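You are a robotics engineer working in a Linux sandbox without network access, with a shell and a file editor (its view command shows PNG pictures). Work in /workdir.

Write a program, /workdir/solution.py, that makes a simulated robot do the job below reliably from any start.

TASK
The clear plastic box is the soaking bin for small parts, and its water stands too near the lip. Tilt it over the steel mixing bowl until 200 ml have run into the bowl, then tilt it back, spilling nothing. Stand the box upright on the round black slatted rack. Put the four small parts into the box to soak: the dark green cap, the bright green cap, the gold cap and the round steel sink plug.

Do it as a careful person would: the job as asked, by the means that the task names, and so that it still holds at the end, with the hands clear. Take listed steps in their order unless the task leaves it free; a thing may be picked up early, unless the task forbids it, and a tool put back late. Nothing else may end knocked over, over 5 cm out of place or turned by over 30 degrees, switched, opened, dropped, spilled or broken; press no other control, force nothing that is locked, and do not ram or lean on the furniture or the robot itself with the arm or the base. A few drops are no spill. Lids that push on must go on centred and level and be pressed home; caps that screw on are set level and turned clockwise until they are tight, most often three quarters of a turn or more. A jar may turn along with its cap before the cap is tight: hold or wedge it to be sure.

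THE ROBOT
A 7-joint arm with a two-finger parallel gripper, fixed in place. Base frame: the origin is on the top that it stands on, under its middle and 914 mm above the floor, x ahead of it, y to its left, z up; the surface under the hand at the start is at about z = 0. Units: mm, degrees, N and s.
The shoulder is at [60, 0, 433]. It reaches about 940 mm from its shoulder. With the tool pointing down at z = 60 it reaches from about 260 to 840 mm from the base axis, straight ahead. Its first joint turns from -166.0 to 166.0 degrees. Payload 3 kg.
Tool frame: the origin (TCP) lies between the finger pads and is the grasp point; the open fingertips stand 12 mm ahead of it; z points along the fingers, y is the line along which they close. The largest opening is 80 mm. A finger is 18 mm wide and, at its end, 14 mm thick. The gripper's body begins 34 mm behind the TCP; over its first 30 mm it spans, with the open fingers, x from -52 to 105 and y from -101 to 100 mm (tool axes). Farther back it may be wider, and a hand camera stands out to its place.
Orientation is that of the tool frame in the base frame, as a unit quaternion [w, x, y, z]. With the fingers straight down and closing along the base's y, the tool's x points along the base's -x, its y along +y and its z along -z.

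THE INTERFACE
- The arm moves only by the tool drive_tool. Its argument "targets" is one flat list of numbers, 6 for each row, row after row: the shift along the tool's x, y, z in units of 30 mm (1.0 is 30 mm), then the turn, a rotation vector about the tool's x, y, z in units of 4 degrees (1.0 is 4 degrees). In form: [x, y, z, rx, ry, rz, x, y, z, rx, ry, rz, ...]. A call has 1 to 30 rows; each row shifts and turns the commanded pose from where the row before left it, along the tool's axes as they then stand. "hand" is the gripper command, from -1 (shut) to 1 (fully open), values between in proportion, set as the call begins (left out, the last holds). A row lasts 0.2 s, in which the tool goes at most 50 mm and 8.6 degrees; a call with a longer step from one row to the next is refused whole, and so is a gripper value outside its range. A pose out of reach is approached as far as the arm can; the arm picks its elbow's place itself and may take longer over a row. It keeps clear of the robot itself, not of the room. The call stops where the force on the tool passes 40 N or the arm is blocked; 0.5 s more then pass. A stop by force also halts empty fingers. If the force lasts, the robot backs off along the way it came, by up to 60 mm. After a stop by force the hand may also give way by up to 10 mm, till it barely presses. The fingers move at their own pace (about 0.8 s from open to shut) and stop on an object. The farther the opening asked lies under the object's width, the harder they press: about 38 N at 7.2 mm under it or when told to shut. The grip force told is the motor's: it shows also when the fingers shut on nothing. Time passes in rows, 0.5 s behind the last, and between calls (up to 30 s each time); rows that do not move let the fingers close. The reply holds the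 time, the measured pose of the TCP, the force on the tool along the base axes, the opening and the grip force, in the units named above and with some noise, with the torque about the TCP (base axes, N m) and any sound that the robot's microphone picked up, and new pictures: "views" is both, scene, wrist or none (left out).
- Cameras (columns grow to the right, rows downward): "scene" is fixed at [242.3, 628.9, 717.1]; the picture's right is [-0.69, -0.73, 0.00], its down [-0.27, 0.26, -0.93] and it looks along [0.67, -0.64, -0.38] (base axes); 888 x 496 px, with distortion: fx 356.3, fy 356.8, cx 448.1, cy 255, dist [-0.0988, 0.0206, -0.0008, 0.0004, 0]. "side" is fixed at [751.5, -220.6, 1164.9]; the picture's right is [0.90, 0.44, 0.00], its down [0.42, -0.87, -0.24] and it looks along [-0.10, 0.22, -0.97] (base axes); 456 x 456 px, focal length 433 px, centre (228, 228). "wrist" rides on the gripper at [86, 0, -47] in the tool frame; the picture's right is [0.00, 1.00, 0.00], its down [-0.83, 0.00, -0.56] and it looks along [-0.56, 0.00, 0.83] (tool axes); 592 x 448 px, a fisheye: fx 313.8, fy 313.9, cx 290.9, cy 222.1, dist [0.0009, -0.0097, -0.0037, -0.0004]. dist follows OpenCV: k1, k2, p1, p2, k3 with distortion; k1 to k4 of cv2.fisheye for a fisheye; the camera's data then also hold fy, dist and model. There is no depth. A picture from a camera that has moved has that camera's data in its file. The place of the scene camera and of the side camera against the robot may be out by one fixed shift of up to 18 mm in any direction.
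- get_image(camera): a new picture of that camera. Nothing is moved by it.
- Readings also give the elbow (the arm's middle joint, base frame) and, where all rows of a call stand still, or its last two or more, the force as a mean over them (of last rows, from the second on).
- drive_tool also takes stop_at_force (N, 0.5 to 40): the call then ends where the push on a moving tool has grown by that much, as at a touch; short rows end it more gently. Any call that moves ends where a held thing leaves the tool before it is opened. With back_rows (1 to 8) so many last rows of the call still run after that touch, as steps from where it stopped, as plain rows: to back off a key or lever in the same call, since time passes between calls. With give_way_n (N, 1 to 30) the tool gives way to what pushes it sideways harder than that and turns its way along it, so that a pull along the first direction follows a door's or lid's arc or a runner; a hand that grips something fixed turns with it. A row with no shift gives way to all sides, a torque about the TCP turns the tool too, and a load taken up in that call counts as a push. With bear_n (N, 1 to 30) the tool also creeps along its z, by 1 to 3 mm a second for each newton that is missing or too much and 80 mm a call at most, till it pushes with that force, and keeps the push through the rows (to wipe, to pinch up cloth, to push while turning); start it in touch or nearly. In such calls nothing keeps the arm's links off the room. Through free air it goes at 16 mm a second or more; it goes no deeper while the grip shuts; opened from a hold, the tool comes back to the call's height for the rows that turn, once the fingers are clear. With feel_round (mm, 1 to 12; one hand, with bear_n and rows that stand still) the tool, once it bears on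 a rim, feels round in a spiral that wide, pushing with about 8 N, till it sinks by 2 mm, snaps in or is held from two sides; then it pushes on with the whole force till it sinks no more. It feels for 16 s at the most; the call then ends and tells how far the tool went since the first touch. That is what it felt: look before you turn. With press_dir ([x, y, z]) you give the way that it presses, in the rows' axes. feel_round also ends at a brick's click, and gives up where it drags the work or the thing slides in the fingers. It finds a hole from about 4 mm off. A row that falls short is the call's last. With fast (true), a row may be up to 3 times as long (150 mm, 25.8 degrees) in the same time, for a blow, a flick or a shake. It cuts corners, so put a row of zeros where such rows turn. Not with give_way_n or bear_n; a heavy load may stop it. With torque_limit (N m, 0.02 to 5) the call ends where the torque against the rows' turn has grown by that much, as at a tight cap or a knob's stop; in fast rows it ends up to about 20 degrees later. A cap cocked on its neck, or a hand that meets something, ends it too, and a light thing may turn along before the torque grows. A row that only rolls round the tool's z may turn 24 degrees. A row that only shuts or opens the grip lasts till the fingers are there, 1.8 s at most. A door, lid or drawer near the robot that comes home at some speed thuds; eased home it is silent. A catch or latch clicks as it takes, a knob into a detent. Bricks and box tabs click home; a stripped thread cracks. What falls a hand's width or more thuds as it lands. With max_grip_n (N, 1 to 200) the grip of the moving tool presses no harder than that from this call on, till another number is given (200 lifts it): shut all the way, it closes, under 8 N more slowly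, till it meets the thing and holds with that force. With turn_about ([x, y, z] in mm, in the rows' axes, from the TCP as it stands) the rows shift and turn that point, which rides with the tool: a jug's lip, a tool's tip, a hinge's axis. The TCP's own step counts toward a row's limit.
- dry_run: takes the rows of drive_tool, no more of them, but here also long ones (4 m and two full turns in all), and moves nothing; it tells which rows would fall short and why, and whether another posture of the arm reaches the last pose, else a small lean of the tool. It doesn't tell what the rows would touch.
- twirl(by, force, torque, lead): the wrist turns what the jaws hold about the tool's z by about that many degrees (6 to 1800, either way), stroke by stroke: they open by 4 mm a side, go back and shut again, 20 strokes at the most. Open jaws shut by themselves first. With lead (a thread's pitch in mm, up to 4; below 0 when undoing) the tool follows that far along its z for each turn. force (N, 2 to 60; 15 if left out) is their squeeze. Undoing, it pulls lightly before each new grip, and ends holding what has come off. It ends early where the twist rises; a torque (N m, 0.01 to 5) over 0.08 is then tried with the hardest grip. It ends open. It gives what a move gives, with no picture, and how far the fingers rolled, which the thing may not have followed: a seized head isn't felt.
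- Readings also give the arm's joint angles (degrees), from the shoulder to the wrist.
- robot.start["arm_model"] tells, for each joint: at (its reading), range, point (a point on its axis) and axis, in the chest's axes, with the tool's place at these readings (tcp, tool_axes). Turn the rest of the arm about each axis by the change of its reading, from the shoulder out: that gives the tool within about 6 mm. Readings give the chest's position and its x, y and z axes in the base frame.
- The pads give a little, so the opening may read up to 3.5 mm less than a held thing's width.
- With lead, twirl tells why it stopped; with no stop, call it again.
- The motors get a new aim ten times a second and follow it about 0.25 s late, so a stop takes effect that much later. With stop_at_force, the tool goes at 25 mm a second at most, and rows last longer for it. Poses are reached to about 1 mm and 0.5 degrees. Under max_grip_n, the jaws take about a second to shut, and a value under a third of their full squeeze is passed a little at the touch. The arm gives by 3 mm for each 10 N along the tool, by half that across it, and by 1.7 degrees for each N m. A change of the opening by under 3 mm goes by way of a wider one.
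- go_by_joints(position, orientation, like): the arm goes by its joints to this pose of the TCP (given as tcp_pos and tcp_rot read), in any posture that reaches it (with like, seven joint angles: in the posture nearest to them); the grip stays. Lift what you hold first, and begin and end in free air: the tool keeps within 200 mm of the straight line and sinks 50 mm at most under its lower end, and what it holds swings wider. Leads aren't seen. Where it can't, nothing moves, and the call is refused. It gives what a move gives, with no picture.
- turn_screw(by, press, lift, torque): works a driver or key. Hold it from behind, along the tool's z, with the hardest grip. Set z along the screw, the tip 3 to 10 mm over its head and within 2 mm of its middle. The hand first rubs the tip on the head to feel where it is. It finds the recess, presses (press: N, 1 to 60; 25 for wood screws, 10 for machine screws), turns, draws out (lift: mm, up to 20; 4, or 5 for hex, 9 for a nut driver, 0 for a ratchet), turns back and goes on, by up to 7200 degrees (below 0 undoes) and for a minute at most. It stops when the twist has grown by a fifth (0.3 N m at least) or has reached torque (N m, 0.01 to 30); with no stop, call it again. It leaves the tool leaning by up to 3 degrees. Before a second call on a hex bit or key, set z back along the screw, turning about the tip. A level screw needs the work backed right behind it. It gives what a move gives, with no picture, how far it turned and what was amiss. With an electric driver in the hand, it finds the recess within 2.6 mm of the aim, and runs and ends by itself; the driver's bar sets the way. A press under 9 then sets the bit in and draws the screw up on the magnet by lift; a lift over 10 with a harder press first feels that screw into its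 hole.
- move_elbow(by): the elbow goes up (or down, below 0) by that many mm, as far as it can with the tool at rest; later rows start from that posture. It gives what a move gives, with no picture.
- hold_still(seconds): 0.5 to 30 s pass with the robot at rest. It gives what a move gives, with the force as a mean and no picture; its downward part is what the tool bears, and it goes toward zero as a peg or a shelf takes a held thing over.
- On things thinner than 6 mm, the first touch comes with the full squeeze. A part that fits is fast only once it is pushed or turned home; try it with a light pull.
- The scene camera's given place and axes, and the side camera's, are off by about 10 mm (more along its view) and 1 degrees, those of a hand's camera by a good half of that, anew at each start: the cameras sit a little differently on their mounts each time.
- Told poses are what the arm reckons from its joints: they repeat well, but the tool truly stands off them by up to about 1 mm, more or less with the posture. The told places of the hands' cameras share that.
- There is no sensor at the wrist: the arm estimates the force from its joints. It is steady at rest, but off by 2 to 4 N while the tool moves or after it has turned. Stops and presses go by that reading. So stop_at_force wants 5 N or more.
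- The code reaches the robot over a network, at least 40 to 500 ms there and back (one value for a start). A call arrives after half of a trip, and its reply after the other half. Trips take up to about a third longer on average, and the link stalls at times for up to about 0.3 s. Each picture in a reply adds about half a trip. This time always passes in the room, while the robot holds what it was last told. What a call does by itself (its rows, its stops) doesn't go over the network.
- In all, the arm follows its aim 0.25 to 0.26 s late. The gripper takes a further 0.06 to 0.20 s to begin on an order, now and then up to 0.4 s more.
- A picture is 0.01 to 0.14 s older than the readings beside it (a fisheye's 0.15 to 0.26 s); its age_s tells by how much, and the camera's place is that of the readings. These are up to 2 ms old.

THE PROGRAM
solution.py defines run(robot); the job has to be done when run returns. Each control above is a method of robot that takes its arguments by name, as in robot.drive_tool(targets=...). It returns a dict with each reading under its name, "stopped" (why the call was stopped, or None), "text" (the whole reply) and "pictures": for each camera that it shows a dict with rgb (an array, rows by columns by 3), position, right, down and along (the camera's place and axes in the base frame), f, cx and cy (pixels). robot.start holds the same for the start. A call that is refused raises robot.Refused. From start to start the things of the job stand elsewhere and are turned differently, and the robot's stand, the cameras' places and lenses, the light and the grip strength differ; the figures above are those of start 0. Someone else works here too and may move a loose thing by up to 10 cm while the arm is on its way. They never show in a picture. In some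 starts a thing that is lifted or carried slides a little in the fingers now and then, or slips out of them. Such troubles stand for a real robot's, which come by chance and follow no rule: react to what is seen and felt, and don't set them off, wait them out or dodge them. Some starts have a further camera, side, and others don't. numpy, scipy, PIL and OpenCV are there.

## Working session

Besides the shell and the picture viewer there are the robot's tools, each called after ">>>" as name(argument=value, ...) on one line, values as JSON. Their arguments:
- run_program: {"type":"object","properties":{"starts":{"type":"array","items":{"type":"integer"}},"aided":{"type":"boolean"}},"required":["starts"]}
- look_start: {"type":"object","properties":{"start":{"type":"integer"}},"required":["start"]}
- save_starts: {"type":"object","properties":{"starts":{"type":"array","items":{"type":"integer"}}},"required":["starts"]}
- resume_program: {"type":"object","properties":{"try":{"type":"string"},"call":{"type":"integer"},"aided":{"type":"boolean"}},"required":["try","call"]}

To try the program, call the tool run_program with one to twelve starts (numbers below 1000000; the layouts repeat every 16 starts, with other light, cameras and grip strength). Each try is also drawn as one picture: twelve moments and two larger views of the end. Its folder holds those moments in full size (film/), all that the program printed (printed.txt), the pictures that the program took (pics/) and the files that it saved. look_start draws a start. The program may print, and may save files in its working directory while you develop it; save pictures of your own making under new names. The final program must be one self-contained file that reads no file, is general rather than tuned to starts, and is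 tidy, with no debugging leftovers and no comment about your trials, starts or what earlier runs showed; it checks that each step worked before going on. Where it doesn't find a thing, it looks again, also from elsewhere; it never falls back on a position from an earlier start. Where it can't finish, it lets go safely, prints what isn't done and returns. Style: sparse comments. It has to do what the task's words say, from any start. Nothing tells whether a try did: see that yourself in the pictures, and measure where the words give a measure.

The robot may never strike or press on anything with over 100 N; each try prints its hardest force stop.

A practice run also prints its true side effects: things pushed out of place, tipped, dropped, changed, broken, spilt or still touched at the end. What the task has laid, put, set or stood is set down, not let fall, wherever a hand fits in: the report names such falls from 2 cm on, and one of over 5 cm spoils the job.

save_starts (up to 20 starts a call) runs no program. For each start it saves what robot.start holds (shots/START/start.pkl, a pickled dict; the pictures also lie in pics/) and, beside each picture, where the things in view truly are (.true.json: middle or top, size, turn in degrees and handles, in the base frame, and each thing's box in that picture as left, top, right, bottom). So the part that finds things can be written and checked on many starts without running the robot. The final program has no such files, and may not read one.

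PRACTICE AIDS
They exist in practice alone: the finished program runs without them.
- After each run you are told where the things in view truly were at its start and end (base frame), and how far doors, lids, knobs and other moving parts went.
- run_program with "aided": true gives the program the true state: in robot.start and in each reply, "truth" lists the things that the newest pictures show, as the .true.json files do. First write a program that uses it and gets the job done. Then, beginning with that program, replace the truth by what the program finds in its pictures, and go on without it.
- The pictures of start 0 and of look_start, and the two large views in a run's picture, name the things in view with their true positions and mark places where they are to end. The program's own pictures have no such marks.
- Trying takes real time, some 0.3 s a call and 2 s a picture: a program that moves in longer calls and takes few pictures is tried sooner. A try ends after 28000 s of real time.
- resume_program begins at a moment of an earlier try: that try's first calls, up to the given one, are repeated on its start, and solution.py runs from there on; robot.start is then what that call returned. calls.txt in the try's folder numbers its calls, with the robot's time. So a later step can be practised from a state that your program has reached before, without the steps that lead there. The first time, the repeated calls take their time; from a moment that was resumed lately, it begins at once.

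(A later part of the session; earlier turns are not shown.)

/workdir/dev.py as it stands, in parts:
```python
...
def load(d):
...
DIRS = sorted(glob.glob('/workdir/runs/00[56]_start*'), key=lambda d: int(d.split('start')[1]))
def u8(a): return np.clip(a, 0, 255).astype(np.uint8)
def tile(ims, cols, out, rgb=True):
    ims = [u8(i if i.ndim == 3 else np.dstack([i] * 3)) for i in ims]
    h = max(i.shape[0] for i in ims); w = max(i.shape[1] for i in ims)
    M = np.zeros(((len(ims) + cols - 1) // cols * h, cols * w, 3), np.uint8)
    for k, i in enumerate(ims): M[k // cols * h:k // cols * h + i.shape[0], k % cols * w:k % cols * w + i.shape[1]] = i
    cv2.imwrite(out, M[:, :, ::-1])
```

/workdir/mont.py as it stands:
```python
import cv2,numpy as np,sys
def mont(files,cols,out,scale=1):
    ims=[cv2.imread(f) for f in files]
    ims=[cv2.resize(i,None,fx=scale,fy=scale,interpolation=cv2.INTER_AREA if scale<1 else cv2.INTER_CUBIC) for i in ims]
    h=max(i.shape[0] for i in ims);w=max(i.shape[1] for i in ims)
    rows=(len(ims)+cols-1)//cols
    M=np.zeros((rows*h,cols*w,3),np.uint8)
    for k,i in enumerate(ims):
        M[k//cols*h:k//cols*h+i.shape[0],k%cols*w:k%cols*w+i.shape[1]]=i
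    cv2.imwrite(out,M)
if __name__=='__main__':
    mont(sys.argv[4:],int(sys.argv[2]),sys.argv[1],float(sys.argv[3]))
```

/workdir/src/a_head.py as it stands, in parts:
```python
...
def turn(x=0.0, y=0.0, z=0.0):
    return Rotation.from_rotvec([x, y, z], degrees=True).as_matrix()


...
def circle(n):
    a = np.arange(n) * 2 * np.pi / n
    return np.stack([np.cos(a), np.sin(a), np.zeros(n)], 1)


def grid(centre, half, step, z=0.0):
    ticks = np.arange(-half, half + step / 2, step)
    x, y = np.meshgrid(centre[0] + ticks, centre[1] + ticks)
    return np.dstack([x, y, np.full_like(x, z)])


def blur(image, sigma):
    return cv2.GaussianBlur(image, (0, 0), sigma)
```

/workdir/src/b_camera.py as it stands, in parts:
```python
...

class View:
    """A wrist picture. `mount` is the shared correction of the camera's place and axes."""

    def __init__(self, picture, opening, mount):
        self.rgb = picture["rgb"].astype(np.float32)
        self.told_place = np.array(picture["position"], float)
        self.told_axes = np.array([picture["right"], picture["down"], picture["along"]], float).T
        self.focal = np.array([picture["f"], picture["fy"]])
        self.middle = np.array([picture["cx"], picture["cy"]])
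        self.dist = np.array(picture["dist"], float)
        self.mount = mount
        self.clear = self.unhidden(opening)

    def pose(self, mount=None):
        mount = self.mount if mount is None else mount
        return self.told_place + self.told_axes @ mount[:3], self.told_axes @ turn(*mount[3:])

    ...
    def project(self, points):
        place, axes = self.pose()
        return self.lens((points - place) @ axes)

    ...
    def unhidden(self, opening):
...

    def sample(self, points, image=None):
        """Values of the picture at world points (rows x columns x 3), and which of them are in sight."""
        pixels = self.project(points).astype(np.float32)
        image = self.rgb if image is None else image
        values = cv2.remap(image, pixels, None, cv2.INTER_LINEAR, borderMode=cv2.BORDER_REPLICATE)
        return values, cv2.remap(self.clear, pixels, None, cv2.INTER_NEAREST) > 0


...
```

View /workdir/v/a.png

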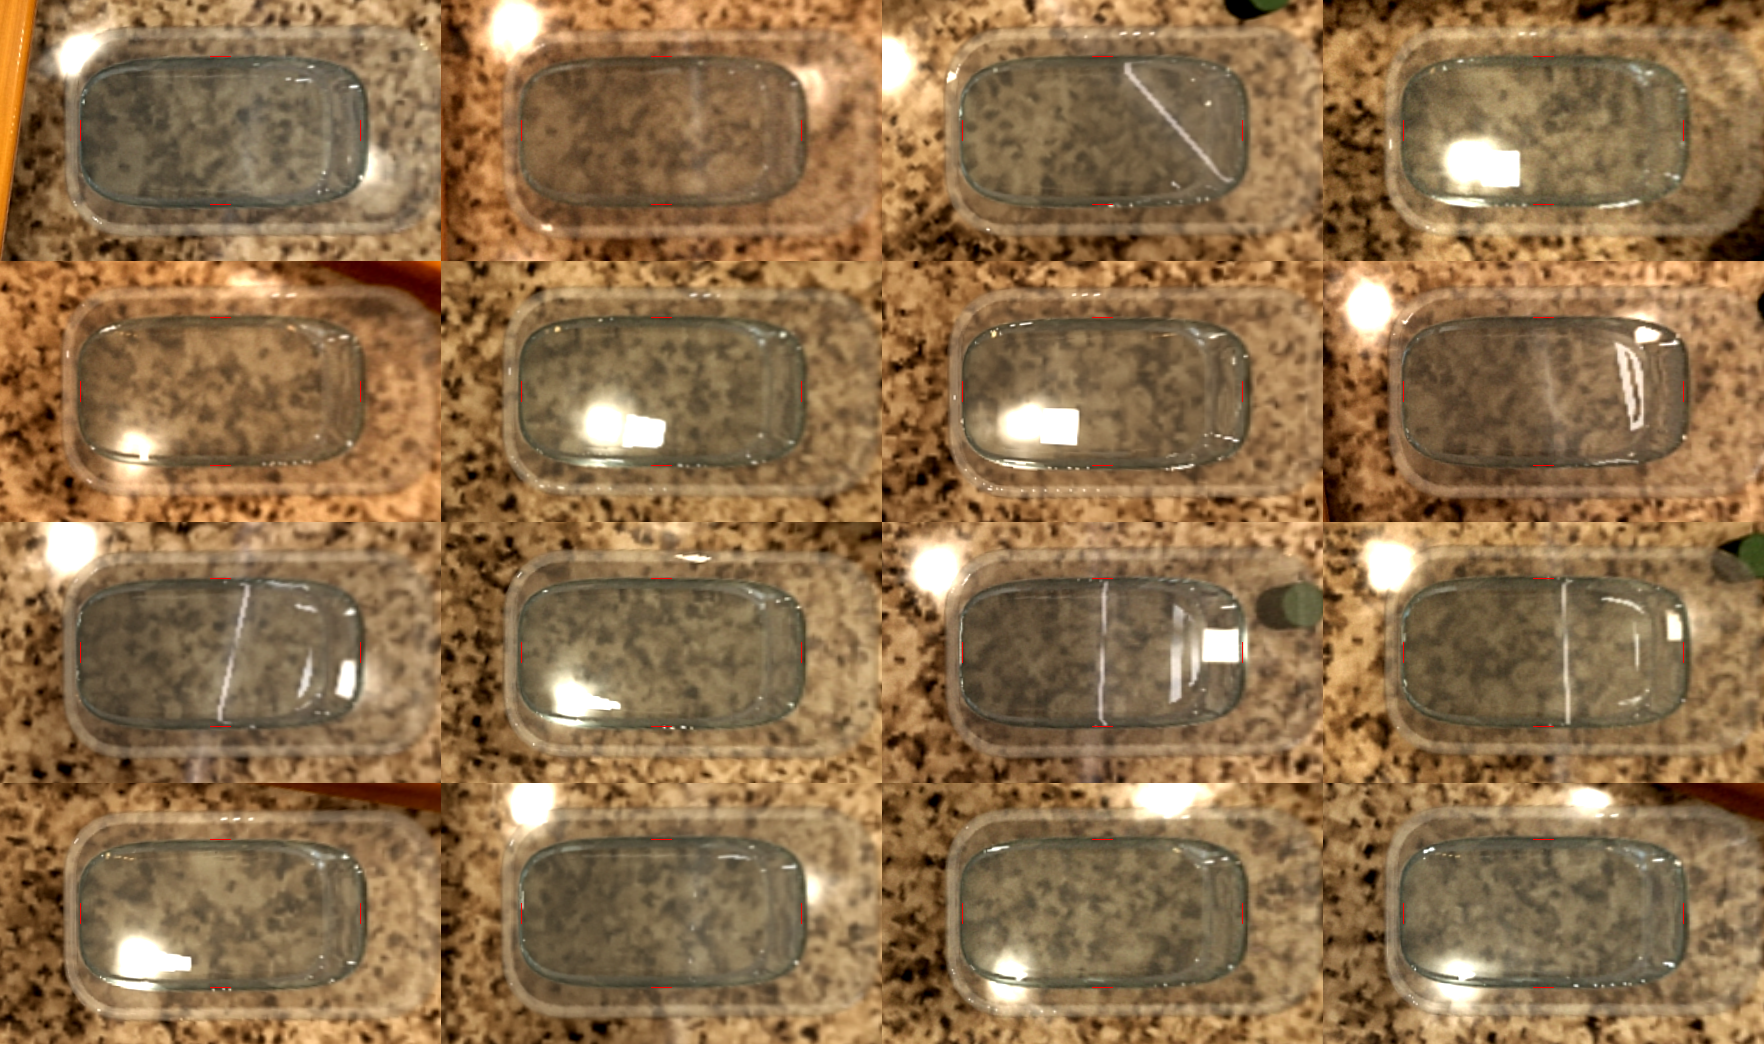

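```bash
cd /workdir; cat > t.py <<'E'
from dev import *
D=[load(d) for d in DIRS]
ims=[];out={}
for z in (34,60):
  for tag in ('boxA','boxB'):
    acc=[];cams=[]
    for V,T,m in D:
        b=T['box']; v=V[tag][0]; yaw=b['yaw']; pl,ax=v.pose(); c=at(b['centre'],0)
        l=turn(z=yaw).T@(pl-c)
        if l[0 if tag=='boxA' else 1]>0: yaw+=180
        cams.append(turn(z=yaw).T@(pl-c))
        g=grid([0,0],100,.25,z)[160:-160]
        o,_=v.sample(g@turn(z=yaw).T+c)
        acc.append(np.log(o+5)-np.log(o+5).mean((0,1))+np.log([120,110,95]))
    o=np.exp(np.median(acc,0)); out[z,tag]=o
    print(z,tag,np.mean(cams,0))
    o=u8((o-50)*2.0).copy()
    for x in range(0,801,40): cv2.line(o,(x,236),(x,244),(255,0,0),1)
    for y in range(0,481,40): cv2.line(o,(396,y),(404,y),(255,0,0),1)
    ims.append(o)
tile(ims,2,'v/a.png'); pickle.dump(out,open('v/mean.pkl','wb'))
E
python3 t.py
```

```text
34 boxA [-96.42730049   1.39788399 216.2427714 ]
34 boxB [  -1.47485184 -116.40917439  216.13811179]
60 boxA [-96.42730049   1.39788399 216.2427714 ]
60 boxB [  -1.47485184 -116.40917439  216.13811179]
```

View /workdir/v/a.png

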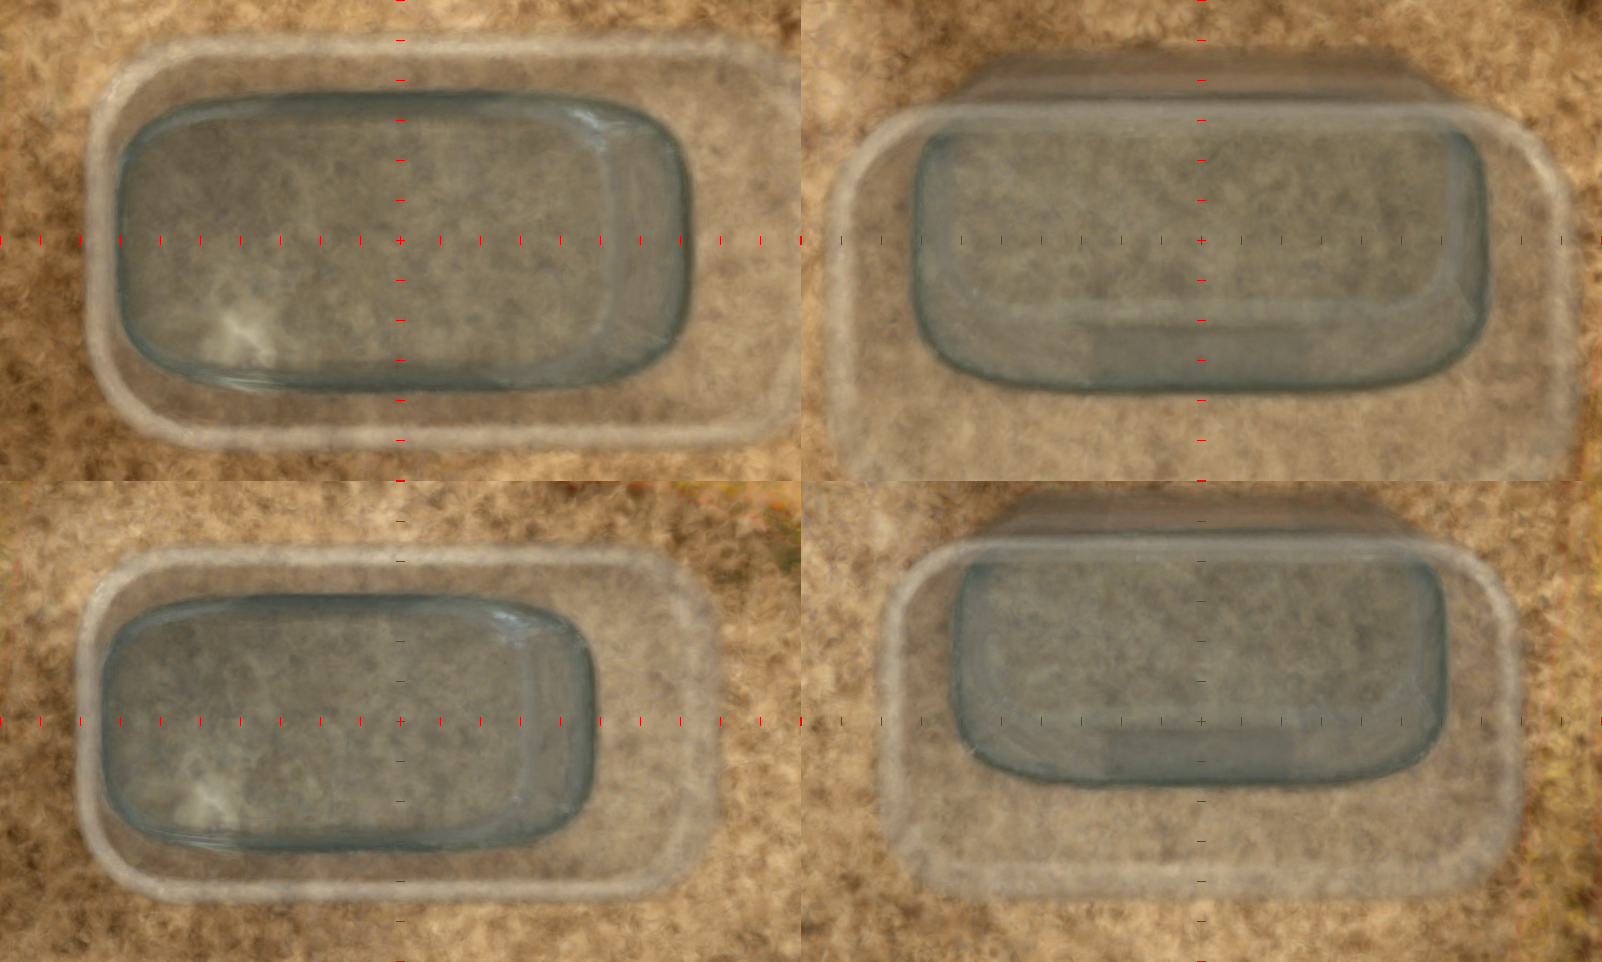

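```bash
cd /workdir; python3 mont.py v/a.png 3 1 runs/004_start4/pics/{005,007,028,023,026,031}_wrist.png
```

```text
(no output)
```

View /workdir/v/a.png

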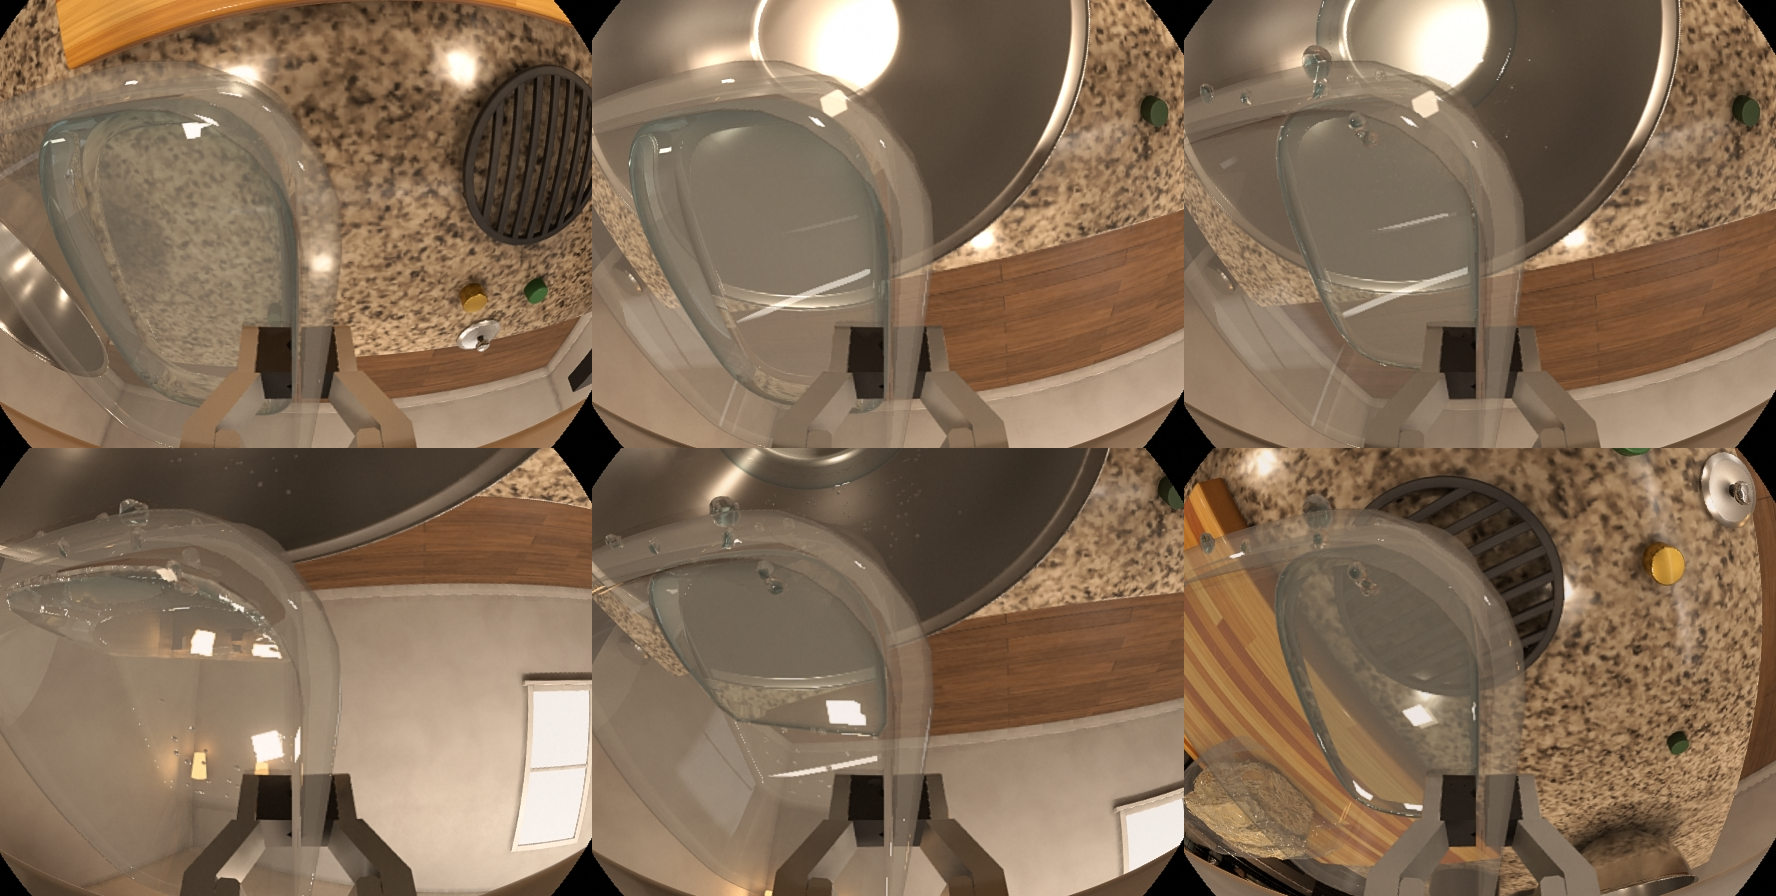

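```bash
cd /workdir; cat > t.py <<'E'
from dev import *
ims=[]
for i in (1,7,13):
    V,T,m=load(DIRS[i])
    ims+=[v.rgb*(.5+.5*v.clear[...,None]) for v in V['survey']]
tile(ims,3,'v/a.png')
ims=[]
for d in DIRS:
    V,T,m=load(d)
    for v,n in zip(V['part'],('dark','bright','gold','plug')):
        o,_=v.sample(grid(T[n]['centre'],55,1,T[n]['size'][2] if n!='plug' else 8)); ims.append(o)
tile(ims,16,'v/b.png')
E
python3 t.py
```

```text
(no output)
```

View /workdir/v/a.png

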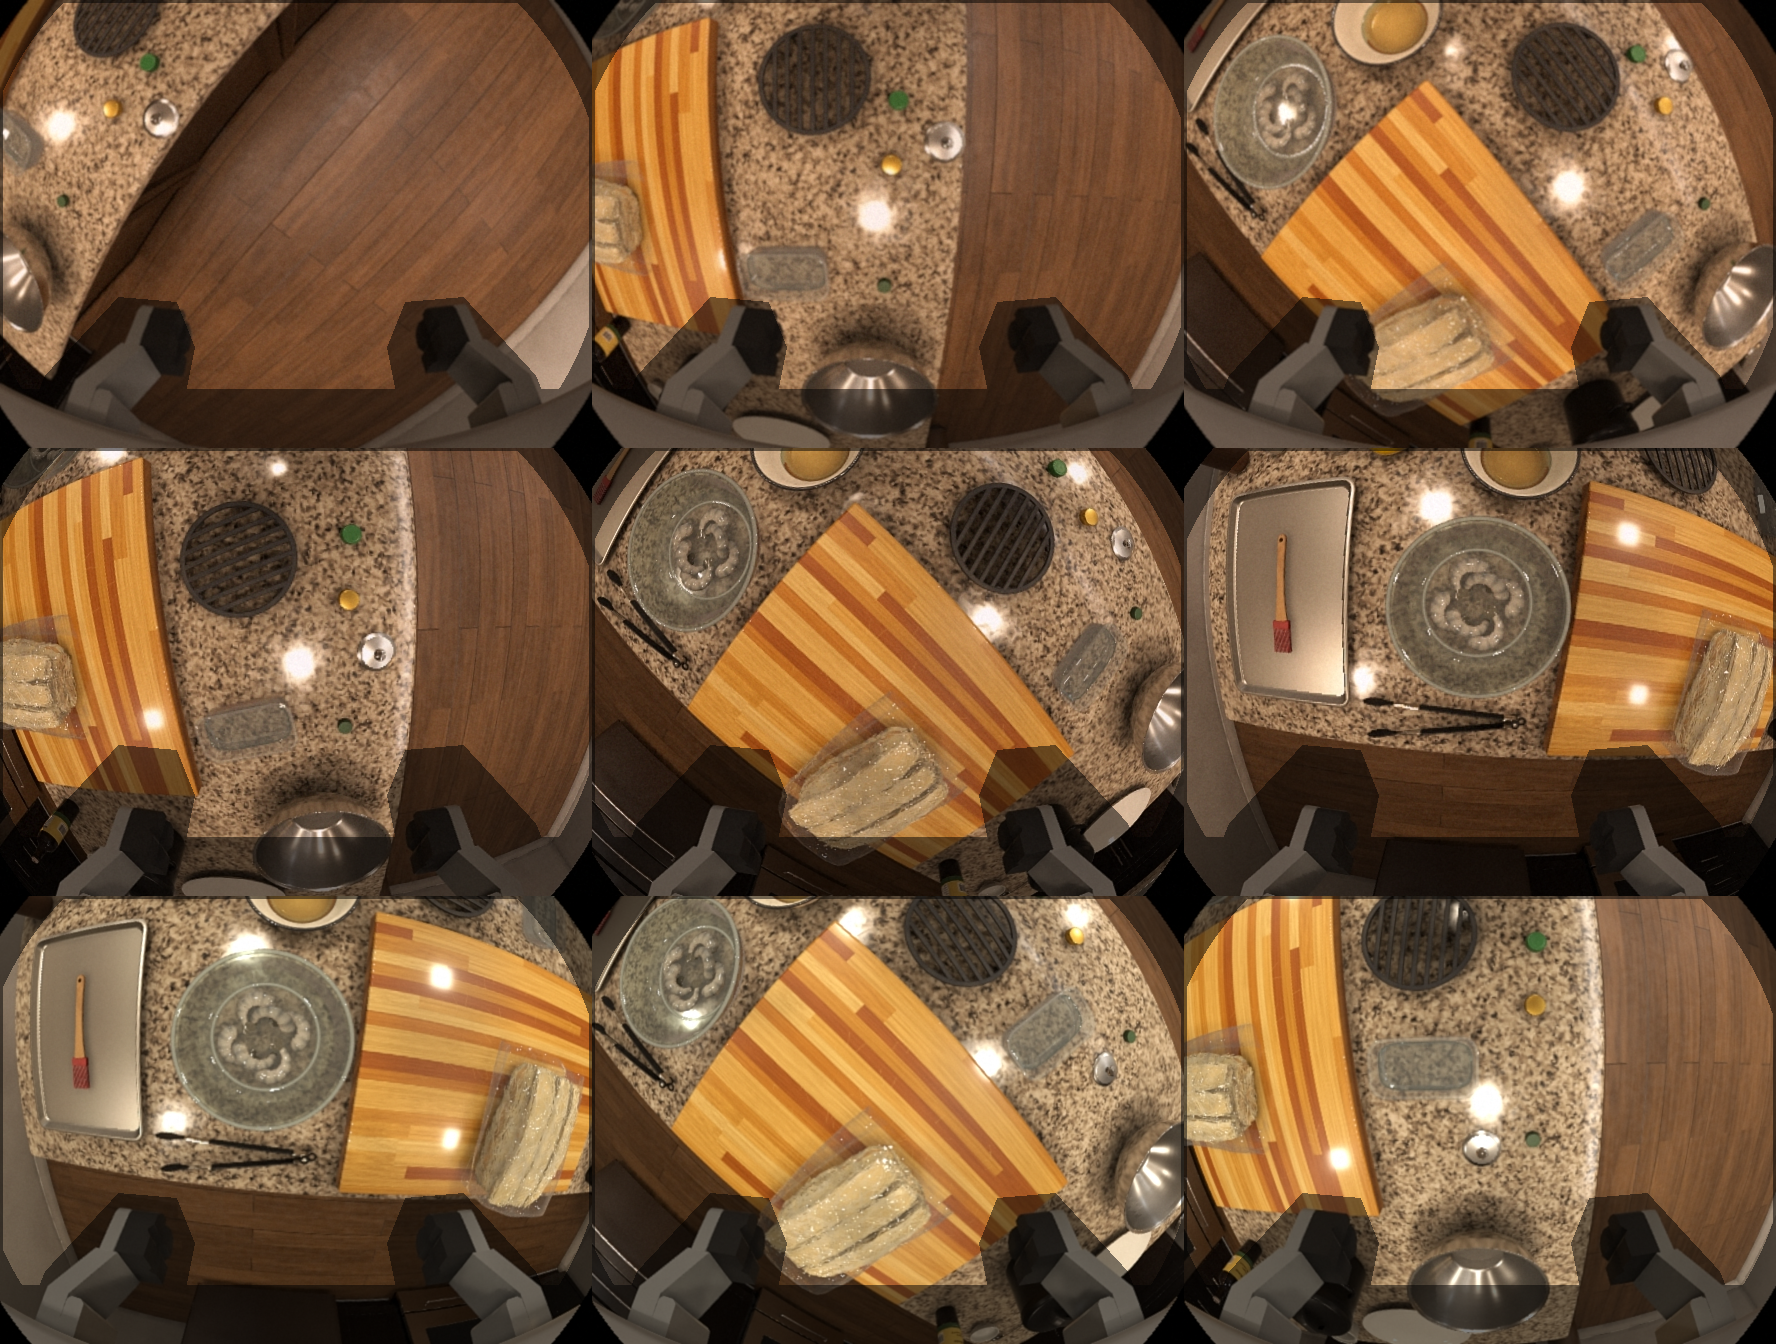

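View /workdir/v/b.png

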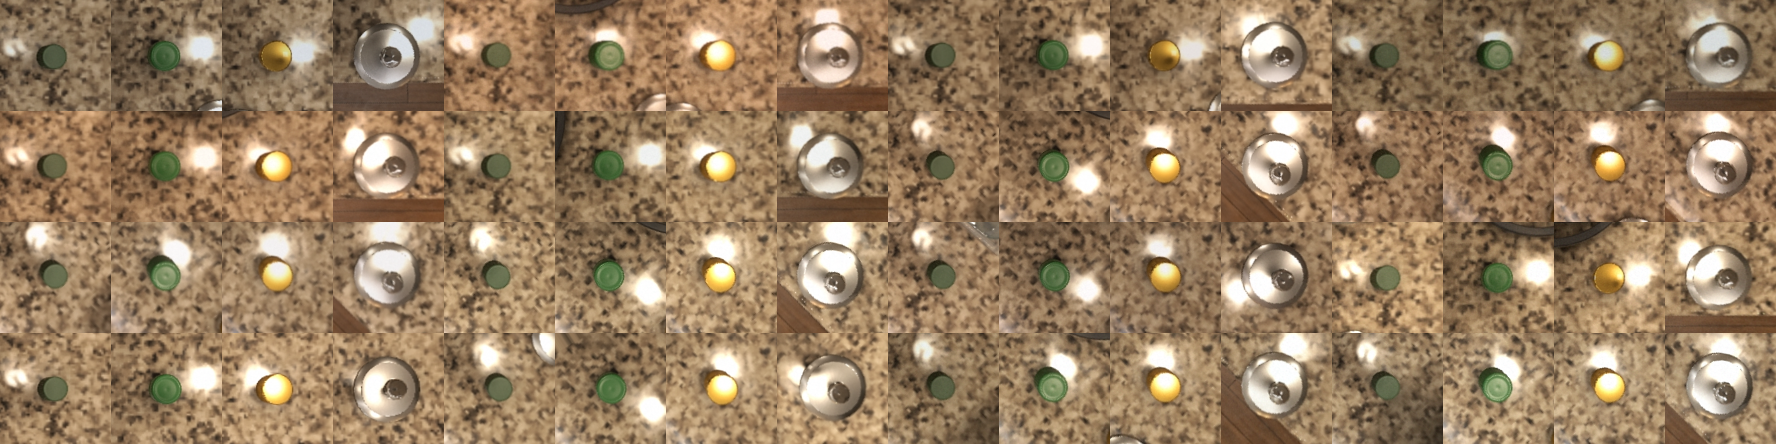

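```bash
cd /workdir; python3 - <<'E'
s=open('src/b_camera.py').read()
s=s.replace('''        self.clear = self.unhidden(opening)
''','''        self.clear = self.unhidden(opening)
        self.tones = tones(self.rgb)
        self.tones -= self.counter_tone() if neutral is None else neutral
''').replace("opening, mount):","opening, mount, neutral=None):")
s=s.replace('''    def sample(self''','''    def counter_tone(self):
        """Tones of the speckled counter, which has more grain in all directions than anything else."""
        light = blur(self.tones[..., 0], 1.0)
        gx, gy = cv2.Sobel(light, -1, 1, 0), cv2.Sobel(light, -1, 0, 1)
        xx, yy, xy = (blur(np.clip(v, -0.3, 0.3), 6.0) for v in (gx * gx, gy * gy, gx * gy))
        grain = (xx + yy - np.hypot(xx - yy, 2 * xy)) * self.clear * (light > np.log(45))
        return np.median(self.tones[grain > np.percentile(grain, 90)], axis=0)

    def sample(self''')
s=s.replace('''class View:''','''def tones(rgb):
    """Logarithmic lightness, greenness and yellowness."""
    red, green, blue = np.moveaxis(np.log(rgb + 8), -1, 0)
    return np.dstack([np.log(rgb.mean(2) + 8), green - red, (red + green) / 2 - blue])


class View:''')
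open('src/b_camera.py','w').write(s)
E
cat > t.py <<'E'
from dev import *
np.set_printoptions(precision=2,suppress=True,linewidth=200)
D=[load(d) for d in DIRS]
for V,T,m in D[:6]:
    print(np.array([(tones(v.rgb)-v.tones)[0,0] for v in V['survey']+V['bowl']+V['boxA']+V['part'][:2]]).T.ravel())
for n,r,z in (('dark',9,16),('bright',12,18),('gold',12,20),('plug',28,8),('box',30,35),('rack',80,18),('bowl',110,124)):
  for tags in (('survey',),('part','box','boxA','boxB','bowl','rack')):
    S=[]
    for V,T,m in D:
        for v in sum((V[t] for t in tags),[]):
            g=grid(T[n]['centre'],r,r/10,z); ins=np.linalg.norm(g[...,:2]-T[n]['centre'][:2],axis=2)<r
            o,c=v.sample(g,v.tones)
            if c[ins].all(): S.append(o[ins].mean(0))
    print(n,len(S),*np.percentile(S,[0,5,50,95,100],axis=0).T)
V,T,m=D[7]; ims=[]
for v in V['survey'][1],V['boxA'][0],D[3][0]['survey'][1]:
    ims+=[128+100*v.tones[...,0],128+400*v.tones[...,1],128+300*v.tones[...,2]]
tile([cv2.resize(i,None,fx=.8,fy=.8) for i in ims],3,'v/a.png')
E
python3 t.py
```

```text
[ 4.62  4.67  4.77  4.66  4.47  4.57  4.64 -0.17 -0.17 -0.17 -0.18 -0.18 -0.18 -0.18  0.32  0.33  0.32  0.34  0.33  0.33  0.33]
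[ 4.88  4.75  4.78  4.81  4.57  4.67  4.78 -0.26 -0.27 -0.27 -0.27 -0.28 -0.28 -0.27  0.44  0.45  0.45  0.45  0.45  0.46  0.45]
[ 4.85  4.65  4.65  4.68  4.62  4.62  4.69 -0.21 -0.21 -0.21 -0.22 -0.22 -0.22 -0.22  0.39  0.4   0.39  0.4   0.4   0.4   0.4 ]
[ 4.56  4.59  4.68  4.54  4.4   4.46  4.54 -0.2  -0.2  -0.19 -0.2  -0.2  -0.2  -0.2   0.39  0.4   0.39  0.4   0.4   0.4   0.4 ]
[ 4.63  4.72  4.88  4.71  4.53  4.67  4.68 -0.26 -0.27 -0.25 -0.27 -0.28 -0.27 -0.27  0.44  0.45  0.44  0.46  0.46  0.45  0.45]
[ 4.9   4.81  4.76  4.72  4.78  4.66  4.69 -0.2  -0.21 -0.21 -0.21 -0.21 -0.21 -0.21  0.39  0.4   0.4   0.41  0.41  0.4   0.41]
dark 40 [-0.43 -0.39 -0.28  0.01  0.03] [0.18 0.21 0.28 0.33 0.33] [-0.12 -0.1  -0.06 -0.01  0.  ]
dark 121 [-0.61 -0.52 -0.3  -0.03  0.06] [0.2  0.25 0.34 0.38 0.39] [-0.15 -0.11 -0.06  0.03  0.04]
bright 30 [-0.58 -0.56 -0.42 -0.03 -0.01] [0.41 0.42 0.61 0.67 0.68] [-0.06 -0.06  0.01  0.08  0.08]
bright 57 [-0.6  -0.55 -0.18  0.09  0.15] [0.3  0.33 0.54 0.66 0.68] [-0.11 -0.09 -0.03  0.03  0.05]
gold 40 [-0.39 -0.38  0.22  0.48  0.52] [-0.14 -0.13 -0.06  0.07  0.09] [0.26 0.33 0.55 0.71 0.73]
gold 72 [-0.52 -0.28  0.34  0.6   0.69] [-0.14 -0.13 -0.04  0.14  0.17] [-0.05  0.05  0.52  0.72  0.74]
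plug 39 [-0.22  0.01  0.33  0.49  0.55] [0.07 0.08 0.11 0.14 0.15] [-0.29 -0.27 -0.23 -0.16 -0.14]
plug 96 [-0.24 -0.16  0.27  0.46  0.49] [0.06 0.07 0.11 0.14 0.15] [-0.27 -0.26 -0.21 -0.14 -0.13]
box 39 [-0.15 -0.09 -0.01  0.06  0.13] [0.09 0.09 0.1  0.1  0.11] [-0.16 -0.15 -0.14 -0.13 -0.12]
box 88 [-0.08 -0.04  0.07  0.17  0.32] [0.09 0.1  0.11 0.12 0.13] [-0.21 -0.18 -0.16 -0.14 -0.13]
rack 14 [-0.88 -0.87 -0.7  -0.65 -0.63] [0.02 0.02 0.03 0.03 0.03] [-0.08 -0.08 -0.07 -0.06 -0.06]
rack 20 [-0.81 -0.79 -0.65 -0.58 -0.45] [0.03 0.03 0.04 0.04 0.05] [-0.1  -0.09 -0.08 -0.07 -0.06]
bowl 1 [-0.13 -0.13 -0.13 -0.13 -0.13] [0.08 0.08 0.08 0.08 0.08] [-0.17 -0.17 -0.17 -0.17 -0.17]
bowl 16 [-0.24 -0.23 -0.18 -0.13 -0.11] [0.08 0.08 0.08 0.09 0.09] [-0.17 -0.17 -0.16 -0.16 -0.16]
```

View /workdir/v/a.png

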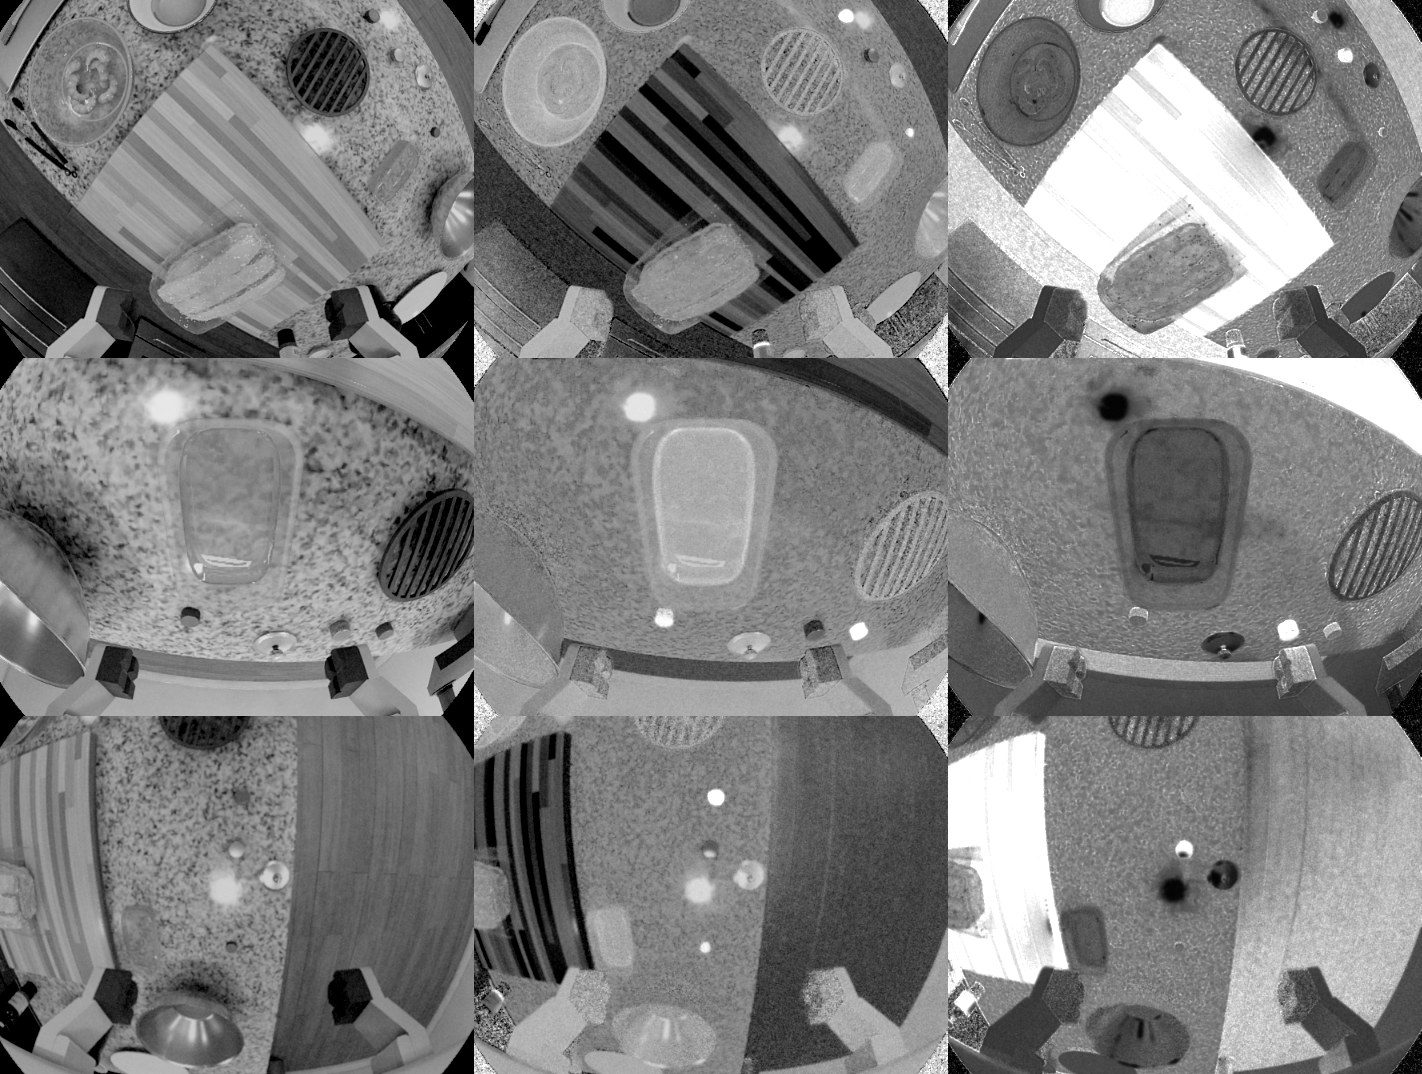

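```bash
cd /workdir; cat > src/c_find.py <<'E'

# ---------------------------------------------------------------- finding things

def ramp(value, low, high):
    return np.clip((value - low) / (high - low), 0, 1)


@dataclass(frozen=True)
class Kind:
    """A thing's outline, its colour against the counter and the change of tones across its edge."""
    name: str
    length: float
    width: float
    low: float
    high: float
    colour: callable
    edge: tuple
    squareness: float = 2.0

    def outline(self, n=72, grow=0.0):
        return oval(self.length + grow, self.width + grow, self.squareness, n)


def oval(length, width, squareness, n):
    rays = circle(n) * [length, width, 0]
    return rays / np.linalg.norm(rays[:, :2] / [length, width], squareness, axis=1, keepdims=True)


def greyish(light, green, yellow):
    return ramp(green, 0.025, 0.06) * ramp(yellow, -0.06, -0.11) * ramp(green, 0.26, 0.2)


DARK_CAP = Kind("dark green cap", 12.5, 12.5, 1, 15,
                lambda l, g, y: ramp(g, 0.1, 0.2) * ramp(g, 0.55, 0.42) * ramp(y, -0.28, -0.18), (0, 5, 0))
BRIGHT_CAP = Kind("bright green cap", 16, 16, 1, 17, lambda l, g, y: ramp(g, 0.25, 0.4), (0, 3, 0))
GOLD_CAP = Kind("gold cap", 16.5, 16.5, 1, 19, lambda l, g, y: ramp(y, 0.12, 0.3) * ramp(g, -0.3, -0.2), (0, 0, 3))
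PLUG = Kind("sink plug", 34, 34, 3, 5, lambda l, g, y: greyish(l, g, y) * ramp(l, -0.6, -0.3), (0, 6, -5))
RACK = Kind("rack", 90, 90, 8, 17, lambda l, g, y: ramp(l, -0.25, -0.55) * ramp(y, 0.1, 0.02), (-1.5, 3, -3))
BOWL = Kind("mixing bowl", 129, 129, 124, 124, greyish, (0, 7, -7))
BOX = Kind("box", 72, 37.5, 35, 35, lambda l, g, y: greyish(l, g, y) * ramp(l, -0.5, -0.3), (-1.5, 12, -6), 4.0)
PARTS = (DARK_CAP, BRIGHT_CAP, GOLD_CAP, PLUG)


@dataclass
class Sighting:
    place: np.ndarray
    yaw: float = 0.0
    score: float = 0.0


def candidates(kind, views, centre, half, count=5):
    """Places where the colour fills the outline and stops at it, best first."""
    step = max(kind.width / 9, 2.0)
    points = grid(centre, half, step, (kind.low + kind.high) / 2)
    border = float(np.clip(kind.width / 2, 10, 25))
    maps = []
    for view in views:
        colour, clear = view.sample(points, blur(kind.colour(*np.moveaxis(view.tones, -1, 0)), 1.0))
        distance = np.linalg.norm(points - view.told_place, axis=2)
        weight = (clear * (view.told_place[2] > 0.5 * distance) * 400 / np.maximum(distance, 250)).astype(np.float32)
        maps.append((colour * weight, weight))
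    colour, weight = np.sum(maps, axis=0)
    yaws = [0] if kind.length == kind.width else range(0, 180, 10)
    scores = []
    for yaw in yaws:
        inner, outer, far = (stamp(kind.outline(grow=g) @ turn(z=yaw).T, kind.length + 2 * border, step)
                             for g in (0, border / 3, border * 4 / 3))
        inside, ring = (cv2.filter2D(colour, -1, k / k.sum()) / (cv2.filter2D(weight, -1, k / k.sum()) + 0.03)
                        for k in (inner, far - outer))
        seen = cv2.filter2D((weight > 0).astype(np.float32), -1, inner / inner.sum())
        scores.append((inside - ring) * ramp(seen, 0.2, 0.6))
    best = np.max(scores, axis=0)
    peaks = np.argwhere((best == ndimage.maximum_filter(best, int(1.5 * kind.length / step))) & (best > 0.15))
    found = [Sighting(at(points[i, j], 0), yaws[int(np.argmax([s[i, j] for s in scores]))], best[i, j])
             for i, j in peaks]
    return sorted(found, key=lambda s: -s.score)[:count]


def stamp(outline, half, step):
    n = int(half / step) + 1
    image = np.zeros((2 * n + 1,) * 2, np.float32)
    return cv2.fillConvexPoly(image, np.round(16 * (outline[:, :2] / step + n)).astype(np.int32), 1, shift=4)


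def across(view, points, tangents, offsets, image=None):
    """Tones at pixel offsets outside (+) and inside (-) a contour that runs anticlockwise from above."""
    pixels = view.project(points)
    along = view.project(points + 0.1 * tangents) - pixels
    outward = np.stack([-along[:, 1], along[:, 0]], 1) / (np.linalg.norm(along, axis=1, keepdims=True) + 1e-9)
    spots = (pixels + np.reshape(offsets, (-1, 1, 1)) * outward).astype(np.float32)
    values = cv2.remap(view.soft if image is None else image, spots, None, cv2.INTER_LINEAR,
                       borderMode=cv2.BORDER_REPLICATE)
    return values, (cv2.remap(view.clear, spots, None, cv2.INTER_NEAREST) > 0).all(0)


def edge_fit(kind, view, place, yaw, gap):
    """Summed edge strength along the outline's part in sight, and that part's share."""
    ring = kind.outline() @ turn(z=yaw).T
    tangents = np.roll(ring, -1, 0) - np.roll(ring, 1, 0)
    points = ring + place
    near = np.cross(tangents, view.told_place - points)[:, 2] < 0
    points[:, 2] += np.where(near, kind.low, kind.high)
    values, clear = across(view, points, tangents, [-gap, gap])
    return np.tanh((values[0] - values[1]) @ kind.edge)[clear].sum() / len(ring), clear.mean()


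def refine(kind, views, guess):
    views = [v for v in views if edge_fit(kind, v, guess.place, guess.yaw, 2)[1] > 0.15]
    if not views:
        return Sighting(guess.place, guess.yaw, 0.0)
    free = 2 if kind.length == kind.width else 3

    def score(x, gap):
        place = np.array([x[0], x[1], guess.place[2]])
        strength, share = np.sum([edge_fit(kind, v, place, x[2] if free == 3 else 0, gap) for v in views], axis=0)
        return strength / max(share, 0.35)

    x = np.array([guess.place[0], guess.place[1], guess.yaw])[:free]
    for gap, size in ((4.0, max(kind.width / 8, 4)), (1.5, 1.5)):
        x = climb(lambda x: score(x, gap), x, [size] * free)
    return Sighting(at(x, guess.place[2]), x[2] if free == 3 else 0.0, score(x, 1.5))


def climb(score, start, sizes):
    simplex = np.vstack([start, start + np.diag(sizes)])
    options = dict(initial_simplex=simplex, xatol=0.05, fatol=1e-3, maxfev=100 * len(start))
    return minimize(lambda x: -score(x), start, method="Nelder-Mead", options=options).x

E
python3 - <<'E'
s=open('/workdir/src/b_camera.py').read()
s=s.replace('''else neutral
''','''else neutral
        self.soft = blur(self.tones, 0.8)
''')
open('/workdir/src/b_camera.py','w').write(s)
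E
cat >> dev.py <<'E'
KINDS = dict(dark=DARK_CAP, bright=BRIGHT_CAP, gold=GOLD_CAP, plug=PLUG, rack=RACK, bowl=BOWL, box=BOX)
np.set_printoptions(precision=2, suppress=True, linewidth=200)
E
cat > t.py <<'E'
from dev import *
import dataclasses
D=[load(d) for d in DIRS]
for n,k in KINDS.items():
    def sc(x):
        kk=dataclasses.replace(k,length=x[0],width=x[0] if n!='box' else x[3],low=x[1],high=x[2],squareness=x[4] if n=='box' else 2)
        s=0;w=0
        for V,T,m in D:
            for v in V['part']+V['box']+V['boxA']+V['boxB']+V['rack']+V['bowl']:
                c=at(T[n]['centre'],0)
                if np.linalg.norm(v.told_place-c)>(330 if n not in('bowl',) else 500): continue
                a,b=edge_fit(kk,v,c,T[n]['yaw'],1.5); s+=a;w+=b
        return s/w
    x0=np.array([k.length,k.low,k.high]+([k.width,k.squareness] if n=='box' else []),float)
    x=climb(sc,x0,[1,2,2,1,.4][:len(x0)])
    print(n,x0,round(sc(x0),3),x,round(sc(x),3),flush=True)
E
time python3 t.py
```

```text
dark [12.5  1.  15. ] 0.555 [11.72  1.98 15.53] 0.602
bright [16.  1. 17.] 0.523 [15.19  4.11 14.72] 0.675
gold [16.5  1.  19. ] 0.637 [15.33  2.27 19.36] 0.79
plug [34.  3.  5.] 0.346 [33.1   4.01  1.7 ] 0.469
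rack [90.  8. 17.] 0.652 [89.69 11.62 15.93] 0.706
bowl [129. 124. 124.] 0.58 [129.83 124.01 122.66] 0.599
box [72.  35.  35.  37.5  4. ] 0.752 [71.81 34.75 35.53 37.73  3.93] 0.759
real	0m41.882s
user	0m23.851s
sys	0m18.140s
```

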